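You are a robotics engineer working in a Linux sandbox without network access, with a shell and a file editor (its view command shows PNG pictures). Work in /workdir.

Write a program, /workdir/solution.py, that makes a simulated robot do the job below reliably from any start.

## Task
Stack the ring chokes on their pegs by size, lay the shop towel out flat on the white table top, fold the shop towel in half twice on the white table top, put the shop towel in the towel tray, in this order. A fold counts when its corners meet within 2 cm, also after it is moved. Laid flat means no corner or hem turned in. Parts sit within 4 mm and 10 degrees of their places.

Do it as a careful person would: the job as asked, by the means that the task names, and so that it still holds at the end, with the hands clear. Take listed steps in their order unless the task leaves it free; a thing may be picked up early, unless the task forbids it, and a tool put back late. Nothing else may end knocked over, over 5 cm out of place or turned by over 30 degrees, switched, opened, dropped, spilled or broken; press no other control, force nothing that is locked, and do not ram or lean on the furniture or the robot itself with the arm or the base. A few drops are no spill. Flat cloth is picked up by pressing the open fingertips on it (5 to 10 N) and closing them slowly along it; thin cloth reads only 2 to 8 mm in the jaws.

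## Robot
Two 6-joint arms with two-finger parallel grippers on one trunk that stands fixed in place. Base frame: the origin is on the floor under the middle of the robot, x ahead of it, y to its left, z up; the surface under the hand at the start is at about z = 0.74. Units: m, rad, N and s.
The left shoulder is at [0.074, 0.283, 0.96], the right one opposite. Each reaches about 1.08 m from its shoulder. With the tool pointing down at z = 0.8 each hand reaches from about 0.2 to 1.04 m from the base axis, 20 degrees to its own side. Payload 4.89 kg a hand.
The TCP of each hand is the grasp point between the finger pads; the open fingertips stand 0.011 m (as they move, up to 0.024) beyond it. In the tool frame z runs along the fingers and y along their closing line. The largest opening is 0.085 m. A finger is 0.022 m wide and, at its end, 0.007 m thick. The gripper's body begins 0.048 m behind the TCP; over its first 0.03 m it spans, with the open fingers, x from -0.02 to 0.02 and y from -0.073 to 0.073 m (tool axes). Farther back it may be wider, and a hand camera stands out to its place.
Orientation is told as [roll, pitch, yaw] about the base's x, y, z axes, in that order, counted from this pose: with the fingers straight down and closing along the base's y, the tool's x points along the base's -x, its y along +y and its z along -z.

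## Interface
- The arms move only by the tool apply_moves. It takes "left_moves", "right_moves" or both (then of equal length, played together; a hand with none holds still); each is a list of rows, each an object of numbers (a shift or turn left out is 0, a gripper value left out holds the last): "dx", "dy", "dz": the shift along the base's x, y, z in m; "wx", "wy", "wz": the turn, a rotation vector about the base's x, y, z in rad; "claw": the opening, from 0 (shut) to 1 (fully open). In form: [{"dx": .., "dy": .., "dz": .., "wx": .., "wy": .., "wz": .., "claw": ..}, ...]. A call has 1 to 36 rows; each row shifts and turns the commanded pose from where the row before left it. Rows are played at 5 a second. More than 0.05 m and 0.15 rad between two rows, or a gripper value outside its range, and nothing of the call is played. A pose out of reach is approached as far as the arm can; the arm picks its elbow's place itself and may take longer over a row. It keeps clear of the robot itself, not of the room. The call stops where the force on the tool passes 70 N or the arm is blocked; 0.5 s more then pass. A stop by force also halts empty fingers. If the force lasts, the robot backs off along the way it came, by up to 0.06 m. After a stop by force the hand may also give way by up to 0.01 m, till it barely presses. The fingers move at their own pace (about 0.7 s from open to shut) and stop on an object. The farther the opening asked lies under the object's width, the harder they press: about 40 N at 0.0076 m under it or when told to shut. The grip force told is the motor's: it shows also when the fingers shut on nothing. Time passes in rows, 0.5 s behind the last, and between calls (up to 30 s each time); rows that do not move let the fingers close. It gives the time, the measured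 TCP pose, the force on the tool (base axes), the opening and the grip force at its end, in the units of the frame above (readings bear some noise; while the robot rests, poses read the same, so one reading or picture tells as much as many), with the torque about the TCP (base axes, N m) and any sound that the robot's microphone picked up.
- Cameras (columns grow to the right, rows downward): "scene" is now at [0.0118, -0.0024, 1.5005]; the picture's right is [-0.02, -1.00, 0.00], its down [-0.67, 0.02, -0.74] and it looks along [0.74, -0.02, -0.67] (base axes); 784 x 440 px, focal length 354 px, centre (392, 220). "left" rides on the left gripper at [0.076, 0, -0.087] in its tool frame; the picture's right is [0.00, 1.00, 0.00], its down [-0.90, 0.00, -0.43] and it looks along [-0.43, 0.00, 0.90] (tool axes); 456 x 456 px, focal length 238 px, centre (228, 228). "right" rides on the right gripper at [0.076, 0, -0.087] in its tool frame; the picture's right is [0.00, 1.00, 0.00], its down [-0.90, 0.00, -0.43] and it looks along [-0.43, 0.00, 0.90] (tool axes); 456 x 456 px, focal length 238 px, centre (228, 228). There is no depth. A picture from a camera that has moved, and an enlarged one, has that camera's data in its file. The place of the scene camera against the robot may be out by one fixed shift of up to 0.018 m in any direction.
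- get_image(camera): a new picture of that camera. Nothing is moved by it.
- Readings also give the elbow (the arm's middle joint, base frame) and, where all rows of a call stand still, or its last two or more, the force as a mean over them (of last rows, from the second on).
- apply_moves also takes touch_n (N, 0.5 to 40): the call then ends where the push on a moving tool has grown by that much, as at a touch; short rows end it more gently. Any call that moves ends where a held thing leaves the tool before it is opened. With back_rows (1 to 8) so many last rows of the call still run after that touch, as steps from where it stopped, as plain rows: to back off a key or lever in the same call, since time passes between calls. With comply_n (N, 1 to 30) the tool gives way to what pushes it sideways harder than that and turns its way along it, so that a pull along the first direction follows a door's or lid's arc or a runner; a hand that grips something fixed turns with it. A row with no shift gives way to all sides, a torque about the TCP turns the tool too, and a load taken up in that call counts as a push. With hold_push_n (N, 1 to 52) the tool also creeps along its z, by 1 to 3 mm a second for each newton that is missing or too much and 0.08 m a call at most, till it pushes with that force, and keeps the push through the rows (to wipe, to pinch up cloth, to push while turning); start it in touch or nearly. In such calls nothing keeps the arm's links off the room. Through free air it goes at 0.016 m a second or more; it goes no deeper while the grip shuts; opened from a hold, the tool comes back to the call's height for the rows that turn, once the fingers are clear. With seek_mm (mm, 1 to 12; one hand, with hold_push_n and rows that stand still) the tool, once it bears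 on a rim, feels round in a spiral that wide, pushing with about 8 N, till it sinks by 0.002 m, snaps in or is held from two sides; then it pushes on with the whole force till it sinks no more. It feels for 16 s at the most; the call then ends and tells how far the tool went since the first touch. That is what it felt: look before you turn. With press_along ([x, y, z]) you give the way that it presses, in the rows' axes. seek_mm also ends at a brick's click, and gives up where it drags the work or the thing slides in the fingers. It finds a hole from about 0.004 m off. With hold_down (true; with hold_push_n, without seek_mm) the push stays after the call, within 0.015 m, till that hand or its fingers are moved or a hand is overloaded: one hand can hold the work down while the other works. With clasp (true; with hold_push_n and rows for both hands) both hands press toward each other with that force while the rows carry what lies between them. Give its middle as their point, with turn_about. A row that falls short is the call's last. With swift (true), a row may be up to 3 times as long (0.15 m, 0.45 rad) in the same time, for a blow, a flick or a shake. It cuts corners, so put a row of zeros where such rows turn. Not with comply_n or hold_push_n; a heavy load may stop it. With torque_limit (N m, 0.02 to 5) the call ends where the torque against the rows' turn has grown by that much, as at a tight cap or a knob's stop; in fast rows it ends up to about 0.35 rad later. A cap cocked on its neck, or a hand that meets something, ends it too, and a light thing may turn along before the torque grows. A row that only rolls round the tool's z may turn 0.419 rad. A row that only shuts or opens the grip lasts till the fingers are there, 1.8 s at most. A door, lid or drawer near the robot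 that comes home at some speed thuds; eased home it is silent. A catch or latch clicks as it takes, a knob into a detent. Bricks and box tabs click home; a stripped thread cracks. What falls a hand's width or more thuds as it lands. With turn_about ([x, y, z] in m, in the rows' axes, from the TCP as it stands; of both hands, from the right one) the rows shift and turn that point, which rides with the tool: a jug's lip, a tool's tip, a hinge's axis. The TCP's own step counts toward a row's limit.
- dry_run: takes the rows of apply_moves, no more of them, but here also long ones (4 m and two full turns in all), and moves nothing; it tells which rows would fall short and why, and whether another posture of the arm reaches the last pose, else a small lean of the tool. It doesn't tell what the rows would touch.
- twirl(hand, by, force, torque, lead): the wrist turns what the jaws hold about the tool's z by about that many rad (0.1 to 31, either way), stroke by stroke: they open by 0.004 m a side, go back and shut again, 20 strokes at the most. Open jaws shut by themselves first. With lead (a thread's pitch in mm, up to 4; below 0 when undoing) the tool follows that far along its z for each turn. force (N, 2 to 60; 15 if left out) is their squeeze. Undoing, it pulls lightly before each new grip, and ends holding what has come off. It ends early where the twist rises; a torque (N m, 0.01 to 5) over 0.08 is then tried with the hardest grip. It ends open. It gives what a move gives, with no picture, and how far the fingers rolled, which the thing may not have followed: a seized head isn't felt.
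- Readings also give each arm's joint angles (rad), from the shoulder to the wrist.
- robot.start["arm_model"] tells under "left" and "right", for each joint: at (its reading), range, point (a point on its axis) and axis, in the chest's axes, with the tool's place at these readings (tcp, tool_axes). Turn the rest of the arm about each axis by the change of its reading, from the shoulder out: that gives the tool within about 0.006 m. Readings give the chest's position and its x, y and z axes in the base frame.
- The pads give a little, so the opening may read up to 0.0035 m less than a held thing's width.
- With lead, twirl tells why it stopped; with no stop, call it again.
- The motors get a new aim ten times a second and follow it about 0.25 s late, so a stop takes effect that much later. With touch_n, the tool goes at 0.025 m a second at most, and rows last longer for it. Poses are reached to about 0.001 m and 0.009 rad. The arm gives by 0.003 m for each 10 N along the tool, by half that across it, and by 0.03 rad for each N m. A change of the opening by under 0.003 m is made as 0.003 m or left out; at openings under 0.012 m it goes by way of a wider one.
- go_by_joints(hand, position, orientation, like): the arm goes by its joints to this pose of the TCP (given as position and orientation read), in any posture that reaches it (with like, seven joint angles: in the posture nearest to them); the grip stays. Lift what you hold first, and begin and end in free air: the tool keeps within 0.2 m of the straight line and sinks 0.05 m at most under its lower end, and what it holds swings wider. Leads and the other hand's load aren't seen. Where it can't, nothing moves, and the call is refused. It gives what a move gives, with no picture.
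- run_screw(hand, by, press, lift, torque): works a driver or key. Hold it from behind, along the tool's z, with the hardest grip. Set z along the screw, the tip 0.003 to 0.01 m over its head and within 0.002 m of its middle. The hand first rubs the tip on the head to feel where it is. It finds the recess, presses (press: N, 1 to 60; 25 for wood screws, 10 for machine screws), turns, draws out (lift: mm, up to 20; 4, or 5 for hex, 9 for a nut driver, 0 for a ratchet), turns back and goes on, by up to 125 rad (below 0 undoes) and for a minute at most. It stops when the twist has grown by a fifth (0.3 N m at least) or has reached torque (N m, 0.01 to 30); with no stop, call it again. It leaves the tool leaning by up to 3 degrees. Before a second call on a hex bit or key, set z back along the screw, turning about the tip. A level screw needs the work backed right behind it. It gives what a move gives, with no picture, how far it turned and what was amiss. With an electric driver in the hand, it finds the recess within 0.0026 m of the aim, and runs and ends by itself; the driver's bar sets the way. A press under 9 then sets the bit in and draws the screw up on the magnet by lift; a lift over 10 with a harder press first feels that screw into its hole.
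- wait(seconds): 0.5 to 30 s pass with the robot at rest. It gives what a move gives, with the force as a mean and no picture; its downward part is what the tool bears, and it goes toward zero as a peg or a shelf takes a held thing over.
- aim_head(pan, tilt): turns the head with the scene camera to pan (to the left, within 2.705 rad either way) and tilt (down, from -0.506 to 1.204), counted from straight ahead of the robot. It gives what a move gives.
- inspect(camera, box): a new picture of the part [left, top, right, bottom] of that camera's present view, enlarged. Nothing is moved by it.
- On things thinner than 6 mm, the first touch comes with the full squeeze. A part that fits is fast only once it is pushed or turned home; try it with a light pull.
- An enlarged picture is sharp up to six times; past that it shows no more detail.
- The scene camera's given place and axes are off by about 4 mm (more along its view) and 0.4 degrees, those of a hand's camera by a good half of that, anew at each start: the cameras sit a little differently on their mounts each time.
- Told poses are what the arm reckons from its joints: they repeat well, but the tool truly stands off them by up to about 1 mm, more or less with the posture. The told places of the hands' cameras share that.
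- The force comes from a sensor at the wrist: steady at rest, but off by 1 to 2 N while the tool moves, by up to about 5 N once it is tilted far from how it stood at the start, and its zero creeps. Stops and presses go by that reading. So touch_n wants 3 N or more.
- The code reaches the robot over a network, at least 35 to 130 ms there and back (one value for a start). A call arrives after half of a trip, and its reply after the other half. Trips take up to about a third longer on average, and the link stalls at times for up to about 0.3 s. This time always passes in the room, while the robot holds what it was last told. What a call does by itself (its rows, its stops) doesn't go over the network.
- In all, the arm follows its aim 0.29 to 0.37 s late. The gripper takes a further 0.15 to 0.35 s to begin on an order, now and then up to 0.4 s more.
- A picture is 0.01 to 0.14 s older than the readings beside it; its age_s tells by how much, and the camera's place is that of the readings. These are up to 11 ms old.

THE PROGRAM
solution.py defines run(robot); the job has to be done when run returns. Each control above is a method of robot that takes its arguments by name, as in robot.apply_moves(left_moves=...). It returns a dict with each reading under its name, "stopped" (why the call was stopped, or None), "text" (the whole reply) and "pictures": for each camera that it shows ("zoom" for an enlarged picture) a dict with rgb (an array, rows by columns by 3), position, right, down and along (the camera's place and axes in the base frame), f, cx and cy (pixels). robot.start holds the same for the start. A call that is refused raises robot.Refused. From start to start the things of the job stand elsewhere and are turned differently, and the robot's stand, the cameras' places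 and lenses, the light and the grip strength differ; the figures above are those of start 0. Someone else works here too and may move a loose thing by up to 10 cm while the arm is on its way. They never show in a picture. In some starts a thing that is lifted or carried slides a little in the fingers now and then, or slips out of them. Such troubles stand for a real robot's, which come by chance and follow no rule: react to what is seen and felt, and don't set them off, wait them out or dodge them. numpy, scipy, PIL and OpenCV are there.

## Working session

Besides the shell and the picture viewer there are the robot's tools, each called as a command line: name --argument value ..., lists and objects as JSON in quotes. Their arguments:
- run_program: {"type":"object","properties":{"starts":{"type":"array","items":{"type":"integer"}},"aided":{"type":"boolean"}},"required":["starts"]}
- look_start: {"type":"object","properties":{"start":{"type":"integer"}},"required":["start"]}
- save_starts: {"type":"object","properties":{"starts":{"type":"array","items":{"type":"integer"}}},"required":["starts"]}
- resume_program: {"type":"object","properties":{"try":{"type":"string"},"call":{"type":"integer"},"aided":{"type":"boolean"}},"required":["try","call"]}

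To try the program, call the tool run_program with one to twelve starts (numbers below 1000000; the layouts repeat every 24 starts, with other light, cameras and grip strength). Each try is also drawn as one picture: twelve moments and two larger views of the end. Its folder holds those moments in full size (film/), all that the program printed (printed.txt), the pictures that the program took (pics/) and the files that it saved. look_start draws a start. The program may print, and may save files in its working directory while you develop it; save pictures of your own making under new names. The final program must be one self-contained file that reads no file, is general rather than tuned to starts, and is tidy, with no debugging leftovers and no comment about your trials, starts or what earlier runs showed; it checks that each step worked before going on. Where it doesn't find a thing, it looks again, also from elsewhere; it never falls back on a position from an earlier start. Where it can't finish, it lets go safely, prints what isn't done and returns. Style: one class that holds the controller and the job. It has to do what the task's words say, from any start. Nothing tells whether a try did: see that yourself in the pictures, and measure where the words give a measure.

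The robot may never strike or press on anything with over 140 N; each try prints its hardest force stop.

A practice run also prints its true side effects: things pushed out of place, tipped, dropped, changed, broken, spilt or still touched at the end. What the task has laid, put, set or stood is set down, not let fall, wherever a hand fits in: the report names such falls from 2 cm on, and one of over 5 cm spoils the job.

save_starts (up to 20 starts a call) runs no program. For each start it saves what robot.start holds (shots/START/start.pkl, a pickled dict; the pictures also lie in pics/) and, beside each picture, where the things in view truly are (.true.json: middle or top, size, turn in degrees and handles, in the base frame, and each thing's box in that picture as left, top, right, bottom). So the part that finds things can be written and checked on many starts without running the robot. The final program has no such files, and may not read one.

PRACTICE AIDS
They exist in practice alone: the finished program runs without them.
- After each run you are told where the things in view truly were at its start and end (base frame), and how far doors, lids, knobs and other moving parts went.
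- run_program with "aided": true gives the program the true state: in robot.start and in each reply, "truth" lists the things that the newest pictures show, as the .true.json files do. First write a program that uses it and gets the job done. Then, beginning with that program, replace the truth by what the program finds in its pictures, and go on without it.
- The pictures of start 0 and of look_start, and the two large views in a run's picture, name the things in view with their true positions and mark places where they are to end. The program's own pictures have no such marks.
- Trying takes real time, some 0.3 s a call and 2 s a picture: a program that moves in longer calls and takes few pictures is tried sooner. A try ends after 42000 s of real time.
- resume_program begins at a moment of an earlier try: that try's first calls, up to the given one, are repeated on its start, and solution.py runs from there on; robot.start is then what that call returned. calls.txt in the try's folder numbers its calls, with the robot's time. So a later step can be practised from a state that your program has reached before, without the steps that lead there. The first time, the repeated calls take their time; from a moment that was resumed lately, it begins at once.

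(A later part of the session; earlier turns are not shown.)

```bash
cd /workdir; ls; ls dev; wc -l dev/p_*.py solution.py; cat dev/mk.sh
```

```text
__pycache__
dev
pics
runs
shots
solution.py
start0
base.py
c1.py
c2.py
c3.py
c4.py
c5.py
cat.py
col.py
crop.py
e1.py
e2.py
e3.py
e4.py
ed.py
f1.py
f2.py
hc.py
ik.py
kin.py
lp.py
m0.png
m1.png
m_all.py
m_rings.py
mk.sh
mock.py
mont.py
off.py
old_head_r27.py
old_main_r27.py
old_rings_r25.py
old_rings_r27.py
old_towel_pinch.py
old_towel_q1.py
old_towel_q2.py
old_towel_q3.py
old_towel_q4.py
old_towel_q5.py
old_towel_q6.py
ov.py
p_core.py
p_dev.py
p_head.py
p_main.py
p_rings.py
p_towel.py
rel.py
sc.py
seq.py
sk.py
st.py
sum1.py
t1.py
t10.py
t11.py
t12.py
t13.py
t14.py
t15.py
t16.py
t17.py
t18.py
t19.py
t2.py
t20.py
t3.py
t4.py
t5.py
t6.py
t7.py
t8.py
t9.py
takes.py
top.py
tr.py
tv.py
v.png
v2.png
v26.py
v27.py
variant.json
x1.py
x2.py
x3.py
x4.py
x5.py
x6.py
x7.py
x8.py
x_base.py
x_base2.py
x_quick.py
   257 dev/p_core.py
    66 dev/p_dev.py
   220 dev/p_head.py
    54 dev/p_main.py
   395 dev/p_rings.py
   456 dev/p_towel.py
  1448 solution.py
  2896 total
#!/bin/bash
# mk.sh [extra.py] : dev build with logging ;  mk.sh final : stripped build
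cd /workdir/dev
if [ "$1" = final ]; then
  cat p_head.py p_core.py p_rings.py p_towel.py p_main.py | grep -v '# DEV' > ../solution.py
else
  cat p_head.py p_core.py p_rings.py p_towel.py p_main.py p_dev.py "$@" > ../solution.py
fi
cd /tmp && python3 - <<'PY'
import ast, re, importlib.util
src = open('/workdir/solution.py').read()
spec = importlib.util.spec_from_file_location('s', '/workdir/solution.py'); m = importlib.util.module_from_spec(spec); spec.loader.exec_module(m)
attrs = set(re.findall(r'self\.(\w+)\(', src))
missing = [a for a in attrs if not hasattr(m.Job, a)]
assert not missing, missing
print('built', len(src.split('\n')), 'lines; all', len(attrs), 'called methods exist')
PY
```

```bash
cd /workdir; cat dev/p_towel.py
```

```text
    # ---------------------------------------------------------------- seeing the towel

    @staticmethod
    def towel_in(view):
        """The towel in a top view, with its corners: near left, near right, far right, far left."""
        mask = cloth_mask(view)
        if not mask.any():
            return None
        outline = outline_of(view, mask)
        box = cv2.boxPoints(cv2.minAreaRect(outline.astype(np.float32)))
        angle = (bearing(box[1] - box[0]) + np.pi / 4) % (np.pi / 2) - np.pi / 4
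        indices = [int((outline @ heading(angle + np.pi * (3 + 2 * k) / 4)).argmax()) for k in range(4)]
        corners = outline[indices]
        return SimpleNamespace(view=view, mask=mask, outline=outline, indices=indices, corners=corners,
                               sides=np.linalg.norm(np.roll(corners, -1, axis=0) - corners, axis=1),
                               area=mask.sum() * view.cell ** 2, middle=view.xy[mask].mean(axis=0))

    def see_towel(self, layers=1):
        """Look at the towel where it last lay; look over the whole table if it isn't all there."""
        for _ in range(3):
            if self.towel_spot is not None:
                pic = self.look_around("scene", self.towel_spot, 0.31)
                towel = self.towel_in(top_view(pic, self.towel_spot, 0.31, self.table_z + LAYER * min(layers, 3), 0.001))
                if towel and np.abs(towel.outline - self.towel_spot).max() < 0.3:
                    self.towel_spot = towel.middle
                    return towel
            middle, half = self.table.mean(axis=0), np.ptp(self.table, axis=0) / 2 + 0.05
            towel = self.towel_in(top_view(self.look_around("scene", middle, half), middle, half, self.table_z, 0.002))
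            self.towel_spot = (towel.outline.min(axis=0) + towel.outline.max(axis=0)) / 2 if towel else None
        raise RuntimeError("the shop towel was not found")

    @staticmethod
    def shape_errors(towel, length, width):
        """How far an outline is from a rectangle: in its sides, at its corners and along its hems."""
        hull = cv2.convexHull(towel.outline.astype(np.float32))
        return SimpleNamespace(
            sides=towel.sides - (width, length, width, length), area=towel.area / (length * width),
            tips=np.array([missing_tip(towel.outline, index) for index in towel.indices]),
            dent=max(cv2.pointPolygonTest(hull, tuple(map(float, point)), True) for point in towel.outline[::5]))

    def lies_flat(self, towel):
        errors = self.shape_errors(towel, TOWEL_LENGTH, TOWEL_WIDTH)
        print("  shape", np.round(errors.sides * 1000), round(errors.area, 3), np.round(errors.tips * 1000), round(errors.dent * 1000), self.vs_towel(towel))  # DEV
        return (-0.014 < errors.sides.min() and errors.sides.max() < 0.025 and errors.area > 0.97
                and errors.tips.max() < 0.01 and errors.dent < 0.025)

    def lies_folded(self, towel, length, width):
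        errors = self.shape_errors(towel, length, width)
        print("  folded", np.round(errors.sides * 1000), round(errors.area, 3), np.round(errors.tips * 1000), round(errors.dent * 1000), self.state([]), self.vs_towel())  # DEV
        return -0.03 < errors.sides.min() and errors.sides.max() < 0.05 and 0.9 < errors.area < 1.35

    def see_tray(self):
        """The tray's middle, the way of its long side and its half sizes."""
        middle, half = self.table.mean(axis=0), np.ptp(self.table, axis=0) / 2
        for _ in range(2):
            pic = self.look_around("scene", middle, half)
            foot, rim = (self.table_view(pic, middle, half, self.table_z + height, 0.002) for height in (0, TRAY_HEIGHT))
            parts = blobs(morph(is_blue(foot.colours) & is_blue(rim.colours), cv2.MORPH_CLOSE, 3), 500)
            if parts:
                box = cv2.boxPoints(cv2.minAreaRect(rim.xy[np.any(parts, axis=0)].astype(np.float32))).astype(float)
                short, long = sorted((box[1] - box[0], box[2] - box[1]), key=np.linalg.norm)
                return SimpleNamespace(middle=box.mean(axis=0), along=unit(long) * np.sign(long[0]), corners=box,
                                       half=np.array([np.linalg.norm(long), np.linalg.norm(short)]) / 2)
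            self.face_table()
        raise RuntimeError("the towel tray was not found")

    def see_workplace(self):
        """Find the tray and the table's near edge in front of the free room beside it."""
        self.park()
        self.tray = self.see_tray()
        middle, half = np.array([self.table[0, 0], self.lane(0.2)]), np.array([0.03, 0.3])
        view = top_view(self.look_around("scene", middle, half), middle, half, self.table_z, 0.0005)
        yellow = np.nanmedian(view.colours[..., 1], axis=1)
        self.edge = view.xy[np.flatnonzero(yellow > yellow.max() / 2)[-1], 0, 0] + view.cell / 2

    def feel_edge(self):
        """Touch the table's edge with a lower finger, beside the tray, where no cloth hangs."""
        y = self.tray.corners[:, 1].max()
        self.travel({"right": self.hem_pose("right", (self.edge - 0.012, y), -0.01)}, opening=HEM_OPENING, height=0.06)
        if not self.move({"right": [self.shifted("right", (0.025, 0, 0))]}, step=0.002, touch_n=3):
            raise RuntimeError("the table's edge was not felt where it was seen")
        self.felt_edge = self.pose("right")[0] - self.hem_pose("right", (0, y), 0)[0] - PAD_GIVE
        print("  felt", round(self.felt_edge, 4), round(self.edge, 4), self.force("right"))  # DEV
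        self.move({"right": [self.shifted("right", (-0.01, 0, 0))]}, rest=0)
        self.park()

    def lane(self, half_width):
        """Where, across the table, both hands best work on something so wide, clear of the peg board."""
        return min(0.0, self.board.middle[1] - self.board.half[1] - half_width - 0.035)

    # ---------------------------------------------------------------- sliding cloth

    def reaching(self, hand, pose, direction=None):
        reached = self.within_reach(hand, pose, direction)
        if reached is None:
            raise RuntimeError(f"{np.round(pose[:3], 2)} is out of the {hand} hand's reach")
        return reached

    def drag(self, spots, pivot, stages):
        """Press fingertips on the towel and slide it so that a pivot passes (place, turn) stages.

        Two hands press with shut fingers; one hand alone spreads its fingers, to steer the cloth.
        """
        opening = 0 if len(spots) > 1 else FULL_OPENING
        places, turns = np.array([pivot] + [place for place, _ in stages]), [0] + [turn for _, turn in stages]
        rows = np.maximum(np.linalg.norm(np.diff(places, axis=0), axis=1) / 0.015, np.abs(np.diff(turns)) / 0.07)
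        marks = np.r_[0, np.cumsum(np.ceil(rows + 1e-6))]
        steps = np.transpose([np.interp(np.arange(marks[-1] + 1), marks, part) for part in (*places.T, turns)])
        paths = {}
        for hand, spot in spots.items():
            yaw, lean = -SIDE[hand] * np.pi / 2 * (not opening) - turns[-1] / 2, (0, 0)
            tips = [(np.r_[step[:2] + turned(spot - pivot, step[2]), self.table_z + 0.005], yaw + step[2]) for step in steps]
            for tip in tips:
                lean = self.reaching(hand, pose_at(*tip, lean))[4:]
            paths[hand] = np.array([pose_at(*tip, lean, tip_length(max(opening, 0.013))) for tip in tips])
        self.park([hand for hand in HANDS if hand not in spots])
        self.travel({hand: self.reaching(hand, path[0] + (0, 0, 0.03, 0, 0, 0)) for hand, path in paths.items()},
                    opening=opening, height=0.07)
        self.follow({hand: path[:1] for hand, path in paths.items()}, step=0.01, rest=0)
        press = dict(hold_push_n=5, press_along=DOWN)
        self.play({hand: [{}] * 6 for hand in spots}, **press)
        print("  press", self.state(spots), [round(self.force(h)[2], 1) for h in spots])  # DEV
        for hand, path in paths.items():
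            path[:, 2] = self.pose(hand)[2]
        self.follow(paths, rest=2, **press)
        print("  slid", self.state(spots), self.now["stopped"])  # DEV
        self.follow({hand: [self.reaching(hand, self.shifted(hand, (0, 0, 0.03)))] for hand in spots}, step=0.015, rest=0)
        self.park()

    @staticmethod
    def inside(towel, depth):
        """The points of the towel that lie at least so far within its outline."""
        depths = ndimage.distance_transform_edt(towel.mask) * towel.view.cell
        return towel.view.xy[depths > min(depth, depths.max() / 2)]

    @staticmethod
    def facing(towel, side):
        """The turn that brings a side (0 near, 1 right, 2 far, 3 left) round to face the robot."""
        way = towel.corners[side] - towel.corners[(side + 1) % 4]
        return (np.pi / 2 - bearing(way) + np.pi + 0.8) % (2 * np.pi) - np.pi - 0.8

    def turn_towel(self, towel, side, depth):
        """Turn the towel's right (1) or left (3) side to the robot, with the hands pressed on opposite corners."""
        middle, turn = towel.corners.mean(axis=0), self.facing(towel, side)
        free = np.array([self.tray.corners[:, 1].max(), self.board.middle[1] - self.board.half[1]])
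        radius = np.linalg.norm(towel.outline - middle, axis=1).max()
        room = np.array([self.edge + radius + 0.015, max(self.lane(radius - 0.025), free.mean())])
        after = np.array([turned(corner - middle, turn) for corner in towel.corners])
        goal = (self.edge - after[:, 0].min() + 0.015, self.lane(after[:, 1].max()) - 0.015)
        inner = self.inside(towel, depth)
        inner = inner[np.linalg.norm(inner - middle, axis=1) < np.ptp(free) / 2 - 0.035]
        corners = towel.corners[[0, 2] if side == 1 else [3, 1]]
        spots = {hand: nearest(inner, corner) for hand, corner in zip(HANDS, corners)}
        self.drag(spots, middle, [(room, 0), (room, 0.6 * turn), (goal, turn)])

    def draw_back(self, towel):
        """Pull an overhanging towel back on the table by its far side; pushed, cloth would only buckle."""
        inner = self.inside(towel, 0.025)
        spots = {hand: nearest(inner, np.minimum(corner, (self.edge + 0.38, np.inf)))
                 for hand, corner in zip(HANDS, towel.corners[:1:-1])}
        shift = np.clip(self.edge + 0.015 - towel.outline[:, 0].min(), 0.015, 0.08)
        print("  draw back", round(shift, 3))  # DEV
        self.drag(spots, towel.middle, [(towel.middle + shift * AHEAD, 0)])

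    def hem_spots(self, towel, layers):
        """Where the left and the right hand take the near hem.

        One crease stands up, so that its end seems farther; of two, the lower one ends short of the upper.
        """
        hem = np.roll(towel.outline, -towel.indices[0], axis=0)[:(towel.indices[1] - towel.indices[0]) % len(towel.outline)]
        way = unit(towel.corners[1] - towel.corners[0])
        spots = np.array([hem[np.argsort(np.abs(hem @ way - mark))[:12]].mean(axis=0)
                          for mark in towel.corners[:2] @ way + (MARGIN, -MARGIN)])
        spots[1 - self.hem_end, 0] -= 0.005 * (layers == 2)
        spots[self.hem_end, 0] += 0.004 * (layers == 4)
        return spots

    def bring_hem_over(self, layers, overhang):
        """Tow the towel by its near corners till they stand out past the table's edge.

        A corner that curls up or droops is hard to place, so each further attempt is given more leeway.
        """
        goal = self.edge - overhang
        for leeway in (0, 0, 0.002, 0.004, 0.006, 0.008, 0.01, 0.012, 0.014):
            towel = self.see_towel(layers)
            ends = self.hem_spots(towel, layers)
            print("  ends", np.round(np.ravel(ends) * 1000), self.vs_towel())  # DEV
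            if ends[:, 0].min() < goal - 0.012 - leeway:
                self.draw_back(towel)
                continue
            if ends[:, 0].max() < goal + 0.006 + leeway:
                return towel
            inward = -left_of(unit(ends[0] - ends[1]))
            inner = self.inside(towel, 0.016)
            inner = inner[(inner - ends[0]) @ inward > overhang + 0.014]
            spots = {hand: nearest(inner, end + 0.035 * inward) for hand, end in zip(HANDS, ends)}
            middle, lane = ends.mean(axis=0), self.lane(gap(*ends) / 2 + MARGIN)
            y = np.clip(middle[1], lane - 0.03, lane) if layers == 1 and middle[0] > self.edge else middle[1]
            xs = np.minimum(ends[:, 0], goal + leeway / 2)
            self.drag(spots, middle, [((xs.mean(), y), -bearing(inward) - (xs[0] - xs[1]) / gap(*ends))])
        raise RuntimeError("the shop towel could not be slid to the table's edge")

    # ---------------------------------------------------------------- holding cloth

    def holds_cloth(self):
        return all(0.0003 < self.opening(hand) < 0.02 for hand in HANDS)

    def hem_pose(self, hand, spot, height):
        """The open hand, leaned to take a hem, with its lower fingertip at some height over a spot."""
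        middle = np.r_[spot, self.table_z + height] + HEM_OPENING / 2 * np.array([np.cos(HEM_LEAN), 0, np.sin(HEM_LEAN)])
        return pose_at(middle, -SIDE[hand] * np.pi / 2, (HEM_LEAN, 0), tip_length(HEM_OPENING))

    def shut_from_above(self):
        """Shut the leaned jaws while the lower fingertips keep their places."""
        rows, goals = {}, {}
        for hand in HANDS:
            before = self.opening(hand)
            shift = (-before / 2 * np.array([np.cos(HEM_LEAN), 0, np.sin(HEM_LEAN)])
                     - finger_axis(self.pose(hand)) * (TIP - tip_length(before)))
            goals[hand] = [self.shifted(hand, shift)]
            rows[hand] = [dict(zip(ROW_KEYS, map(float, shift / 6)), claw=float(width / FULL_OPENING))
                          for width in np.linspace(before, 0, 7)[1:]]
        if self.play(rows):
            self.move(goals, step=0.01)
        self.grip(HANDS, 0)

    def take_hem(self, layers, reading=None):
        """Slide the near hem over the table's edge, lift it on the lower fingers and shut the upper ones on it."""
        def poses(*marks):
            return {hand: [self.hem_pose(hand, (self.felt_edge + x, spot[1]), height) for x, height in marks]
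                    for hand, spot in zip(HANDS, self.hem_spots(towel, layers))}

        (thinnest, thickest), overhang = reading or HEM_READING[layers], OVERHANG[layers]
        for _ in range(4):
            towel = self.bring_hem_over(layers, overhang)
            self.travel({hand: path[0] for hand, path in poses((-0.04, -0.03)).items()}, opening=HEM_OPENING, height=0.06)
            if not self.move(poses((-0.005, -0.03), (-0.004, 0.005), (-0.002, 0.006)), step=0.008):
                self.shut_from_above()
                self.peek("take")  # DEV
                if all(thinnest < self.opening(hand) < thickest for hand in HANDS):
                    return towel
            overhang += 0.003 if min(map(self.opening, HANDS)) <= thinnest else -0.002
            self.grip(HANDS, HEM_OPENING / 2)
            self.move({hand: [self.shifted(hand, (-0.04, 0, 0.01))] for hand in HANDS}, step=0.01, rest=0)
            self.park()
            self.draw_back(self.see_towel(layers))
            thinnest, thickest = 0.9 * thinnest, 1.1 * thickest
        raise RuntimeError("the shop towel could not be taken by its hem")

    def lead(self, paths, step=0.03, rest=1):
        """Lead the fingertips through (spot, height, lean) marks; tells whether both hands still hold the cloth."""
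        poses = {}
        for hand, marks in paths.items():
            yaw = -SIDE[hand] * np.pi / 2
            poses[hand] = np.array([self.reaching(hand, pose_at(np.r_[spot, self.table_z + height], yaw, (lean, 0)), AHEAD)
                                    for spot, height, lean in marks])
            poses[hand][:, 2] += FINGER * np.sin(poses[hand][:, 4])
        if self.follow(poses, step=step, rest=rest):
            raise RuntimeError("a hand was stopped while it carried the shop towel")
        return self.holds_cloth()

    def let_go(self, way=1):
        """Open the jaws away from the robot or towards it, so that the hem tips over that way."""
        opened, clear = {}, {}
        for hand in HANDS:
            pose, tip = self.pose(hand), self.tip(hand)
            tip = tip + HEM_OPENING / 2 * np.array([way * np.cos(pose[4]), 0, np.sin(pose[4])])
            opened[hand] = [self.reaching(hand, pose_at(tip, pose[3], pose[4:]), AHEAD)]
            clear[hand] = [self.reaching(hand, opened[hand][0] + (way * 0.005, 0, 0.05, 0, 0, 0), AHEAD)]
        self.move(opened, step=0.0025, opening=HEM_OPENING, gradually=True)
        self.follow(clear, step=0.012, opening=HEM_OPENING, rest=0)
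        self.park()

    # ---------------------------------------------------------------- laying the towel flat

    def span(self):
        return gap(self.tip("left")[:2], self.tip("right")[:2])

    @staticmethod
    def abreast(marks, y, span):
        """The paths of two hands that hold a hem across the table, from (x, height, lean) marks."""
        return {hand: [((x, y + side * span / 2), height, lean) for x, height, lean in marks] for hand, side in SIDE.items()}

    def raise_hem(self, slack):
        """Lift the held hem off the table's edge and bring the fingers upright."""
        marks = [(self.edge + 0.005, 0.025, 0.8), (self.edge + 0.03, 0.08, 0)]
        return self.lead(self.abreast(marks, (self.tip("left") + self.tip("right"))[1] / 2, self.span() - slack))

    def lay_back(self):
        """Lower a hem that one hand has lost, where it was taken."""
        print("  lay back", self.state(HANDS))  # DEV
        self.lead({hand: [((self.edge + 0.035, self.tip(hand)[1]), HOVER, 0.4)] for hand in HANDS})
        self.let_go(-1)

    def draw_taut(self):
        """Part the hands till the hem between them is just taut; tells whether both still hold it."""
        def pull():
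            self.play({hand: [{}] * 3 for hand in HANDS})
            return (self.force("right") - self.force("left")) @ across / 2

        def part(distance, **options):
            self.move({hand: [self.shifted(hand, side * distance / 2 * across)] for hand, side in SIDE.items()},
                      step=0.0025, rest=0, **options)

        across = np.r_[unit((self.tip("left") - self.tip("right"))[:2]), 0]
        slack = np.clip(pull(), -1, 1)
        for _ in range(6):
            part(TOWEL_LENGTH + 0.02 - self.span(), touch_n=3)
            tension = pull() - slack
            print("  taut", round(self.span(), 4), round(tension, 1), round(slack, 1))  # DEV
            if tension > 1.2 or not self.holds_cloth() or self.span() > TOWEL_LENGTH + 0.015:
                break
        part(-np.clip(0.006 * np.log(max(tension, 1.5) / 1.5), 0, 0.02))
        return self.holds_cloth()

    def spread_towel(self):
        """Hang the towel from its two near corners and trail it onto the table, away from the robot."""
        self.take_hem(1, reading=(0.0003, 0.02))
        if not (self.raise_hem(0.005) and self.draw_taut()):
            return self.lay_back()
        span, y = self.span(), self.lane(self.span() / 2 + MARGIN)
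        drop = (TOWEL_LENGTH if span < TOWEL_WIDTH else TOWEL_WIDTH) - BITE
        start, end = self.edge - 0.05, self.edge + drop + (0.004 if span < TOWEL_WIDTH else 0.04)
        self.lead(self.abreast([(self.edge + 0.04, drop + 0.04, 0), (start, drop + 0.04, 0)], y, span), step=0.04, rest=3)
        marks = [(start + part * drop, max(height * drop + 0.012, HOVER), 0) for part, height in TRAIL]
        self.lead(self.abreast(marks + [(end, HOVER, 0)], y, span))
        self.peek("laid")  # DEV
        self.let_go()

    def lay_flat(self):
        """Spread and turn the towel till it is seen to lie flat on the top, its long sides pointing away."""
        for _ in range(14):
            towel = self.see_towel()
            across, along = towel.sides[::2].mean(), towel.sides[1::2].mean()
            drawn_out = (towel.area > 0.8 * TOWEL_LENGTH * TOWEL_WIDTH
                         and along > (TOWEL_WIDTH if across > along else TOWEL_LENGTH) - 0.02)
            if self.lies_flat(towel):
                if towel.outline[:, 0].min() > self.edge + 0.002:
                    return
                self.draw_back(towel)
            elif drawn_out and (across > along or across < TOWEL_WIDTH - 0.015):
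                self.turn_towel(towel, 1, 0.025)
            else:
                self.spread_towel()
        raise RuntimeError("the shop towel could not be spread")

    # ---------------------------------------------------------------- folding

    def fold_ends(self, towel, layers, starts):
        """Where the hands let go of the near hem, so that it lands on the far one.

        The second fold is led along the first crease, which runs truer than the stacked hems.
        """
        corners, hem = towel.corners, self.hem_spots(towel, layers) + (self.felt_edge - self.edge, 0)
        if layers == 1:
            way = unit(unit(corners[3] - corners[1]) + unit(corners[2] - corners[0]))
            middle = hem.mean(axis=0) @ way + (towel.sides[1::2].mean() + TOWEL_LENGTH) / 4
        else:
            onward = 1 - 2 * self.hem_end
            way = direction(stretch(towel.outline, towel.indices[1 - self.hem_end], 0.04 * onward, 0.31 * onward))
            middle = hem[self.hem_end] @ way + (gap(corners[3 - self.hem_end], corners[self.hem_end]) + TOWEL_WIDTH) / 4
        return starts + np.outer(2 * (middle - starts @ way) - SPRING, way)

    def fold(self, layers):
        """Lay the near corners on the far ones, or back again if a hand loses its corner on the way."""
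        towel = self.take_hem(layers)
        starts = np.array([self.tip(hand)[:2] for hand in HANDS])
        ends = self.fold_ends(towel, layers, starts)
        span = gap(*starts) + 0.004
        starts, ends = (pair.mean(axis=0) + np.outer((0.5, -0.5), span * unit(pair[0] - pair[1])) for pair in (starts, ends))
        print("  plan", np.round(np.r_[ends.ravel(), towel.corners.ravel(), self.felt_edge - self.edge] * 1000))  # DEV
        paths = {hand: [(start + part * (end - start), max(rise * gap(start, end) / 2 + 0.012, HOVER + LAYER * layers), lean)
                        for part, rise, lean in ARCH]
                 for hand, start, end in zip(HANDS, starts, ends)}
        if not self.lead(paths):
            self.lead({hand: marks[:0:-1] for hand, marks in paths.items()})
            return self.lay_back()
        self.peek("over", True)  # DEV
        self.let_go()

    def fold_once(self):
        """Fold the flat towel. It is a little skew, so one side of its upper half falls short of the lower."""
        corners = self.see_towel().corners
        self.hem_end = int(gap(*corners[::2]) > gap(*corners[1::2]))
        self.fold(1)
        return self.lies_folded(self.see_towel(2), TOWEL_LENGTH / 2, TOWEL_WIDTH)

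    def fold_again(self):
        """Turn the side that falls short to the robot and fold it across; the inner layer gains as it is folded."""
        self.turn_towel(self.see_towel(2), 3 - 2 * self.hem_end, 0.035)
        for _ in range(3):
            if not self.lies_folded(self.see_towel(2), TOWEL_WIDTH, TOWEL_LENGTH / 2):
                break
            self.fold(2)
        return self.lies_folded(self.see_towel(4), TOWEL_WIDTH / 2, TOWEL_LENGTH / 2)

    # ---------------------------------------------------------------- filling the tray

    def slide_tray(self, y):
        """Push the tray across the table, with the right hand's spread fingers, till its middle is at y."""
        for _ in range(4):
            tray = self.see_tray()
            shift = y - tray.middle[1]
            print("  tray", np.round(np.r_[tray.middle, tray.half, bearing(tray.along)] * 1000), self.vs_tray())  # DEV
            if abs(shift) < 0.015:
                return tray
            way = np.sign(shift) * left_of(tray.along)
            touch = tray.middle - way * (tray.half[1] + 0.011)
            start, end, clear = (pose_at(np.r_[spot, self.table_z + 0.018], bearing(left_of(tray.along)), beyond=tip_length(FULL_OPENING))
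                                 for spot in (touch - 0.015 * way, touch + (0, shift), touch + (0, shift) - 0.01 * way))
            self.travel({"right": start + (0, 0, 0.03, 0, 0, 0)}, opening=FULL_OPENING, height=0.07)
            self.move({"right": [start, end, clear]}, step=0.012, rest=0)
            self.park()
        raise RuntimeError("the towel tray could not be slid to its place")

    def trail_into(self, tray):
        """Take the folded towel by its open side and trail it into the tray, towards the robot."""
        packet = self.take_hem(4)
        y, span = (self.tip("left") + self.tip("right"))[1] / 2, self.span() + 0.003
        drop, far = TOWEL_WIDTH / 2 - BITE - 0.005, tray.middle[0] + tray.half[0] - 0.035
        if not (self.raise_hem(-0.003) and self.lead(self.abreast([(self.edge + 0.1, drop + 0.075, 0)], y, span), rest=0)):
            self.lead(self.abreast([(self.edge + 0.03 + drop, drop, 0)], y, span))
            return self.lay_back()
        y += tray.middle[1] - (packet.outline[:, 1].min() + packet.outline[:, 1].max()) / 2
        self.lead(self.abreast([(far, drop + 0.07, 0.3)], y, span), step=0.02, rest=4)
        self.peek("hang")  # DEV
        marks = [(far - part * drop, max(height * drop + 0.002, HOVER), 0.3 + 0.45 * part) for part, height in TRAIL]
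        self.lead(self.abreast(marks + [(far - drop - 0.02, HOVER, 0.75)], y, span), step=0.012)
        self.peek("in", True)  # DEV
        self.let_go(-1)

    def lies_in_tray(self):
        packet, tray = self.see_towel(4), self.see_tray()
        spots = (packet.outline - tray.middle) @ np.transpose([tray.along, left_of(tray.along)])
        print("  within", np.round((np.abs(spots).max(axis=0) - tray.half) * 1000))  # DEV
        return (np.abs(spots) < tray.half + 0.015).all()

    def put_in_tray(self):
        """Both hands don't reach the tray where it stands, so it is slid near, filled and slid back."""
        self.tray = self.see_tray()
        try:
            for open_side in (2, 0, 0):
                packet = self.see_towel(4)
                if not self.lies_folded(packet, TOWEL_WIDTH / 2, TOWEL_LENGTH / 2):
                    break
                middle, turn = packet.corners.mean(axis=0), self.facing(packet, open_side)
                goal = np.array([self.edge + 0.11, self.lane(0) + 0.07])
                self.drag({"right": middle}, middle, [(middle, turn), (goal, turn)])
                self.trail_into(self.slide_tray(goal[1] - TOWEL_LENGTH / 4 - 0.04 - self.tray.half[1]))
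                if self.lies_in_tray():
                    return self.lies_folded(self.see_towel(4), TOWEL_WIDTH / 2, TOWEL_LENGTH / 2)
            return False
        finally:
            self.release()
            self.slide_tray(self.tray.middle[1])
```

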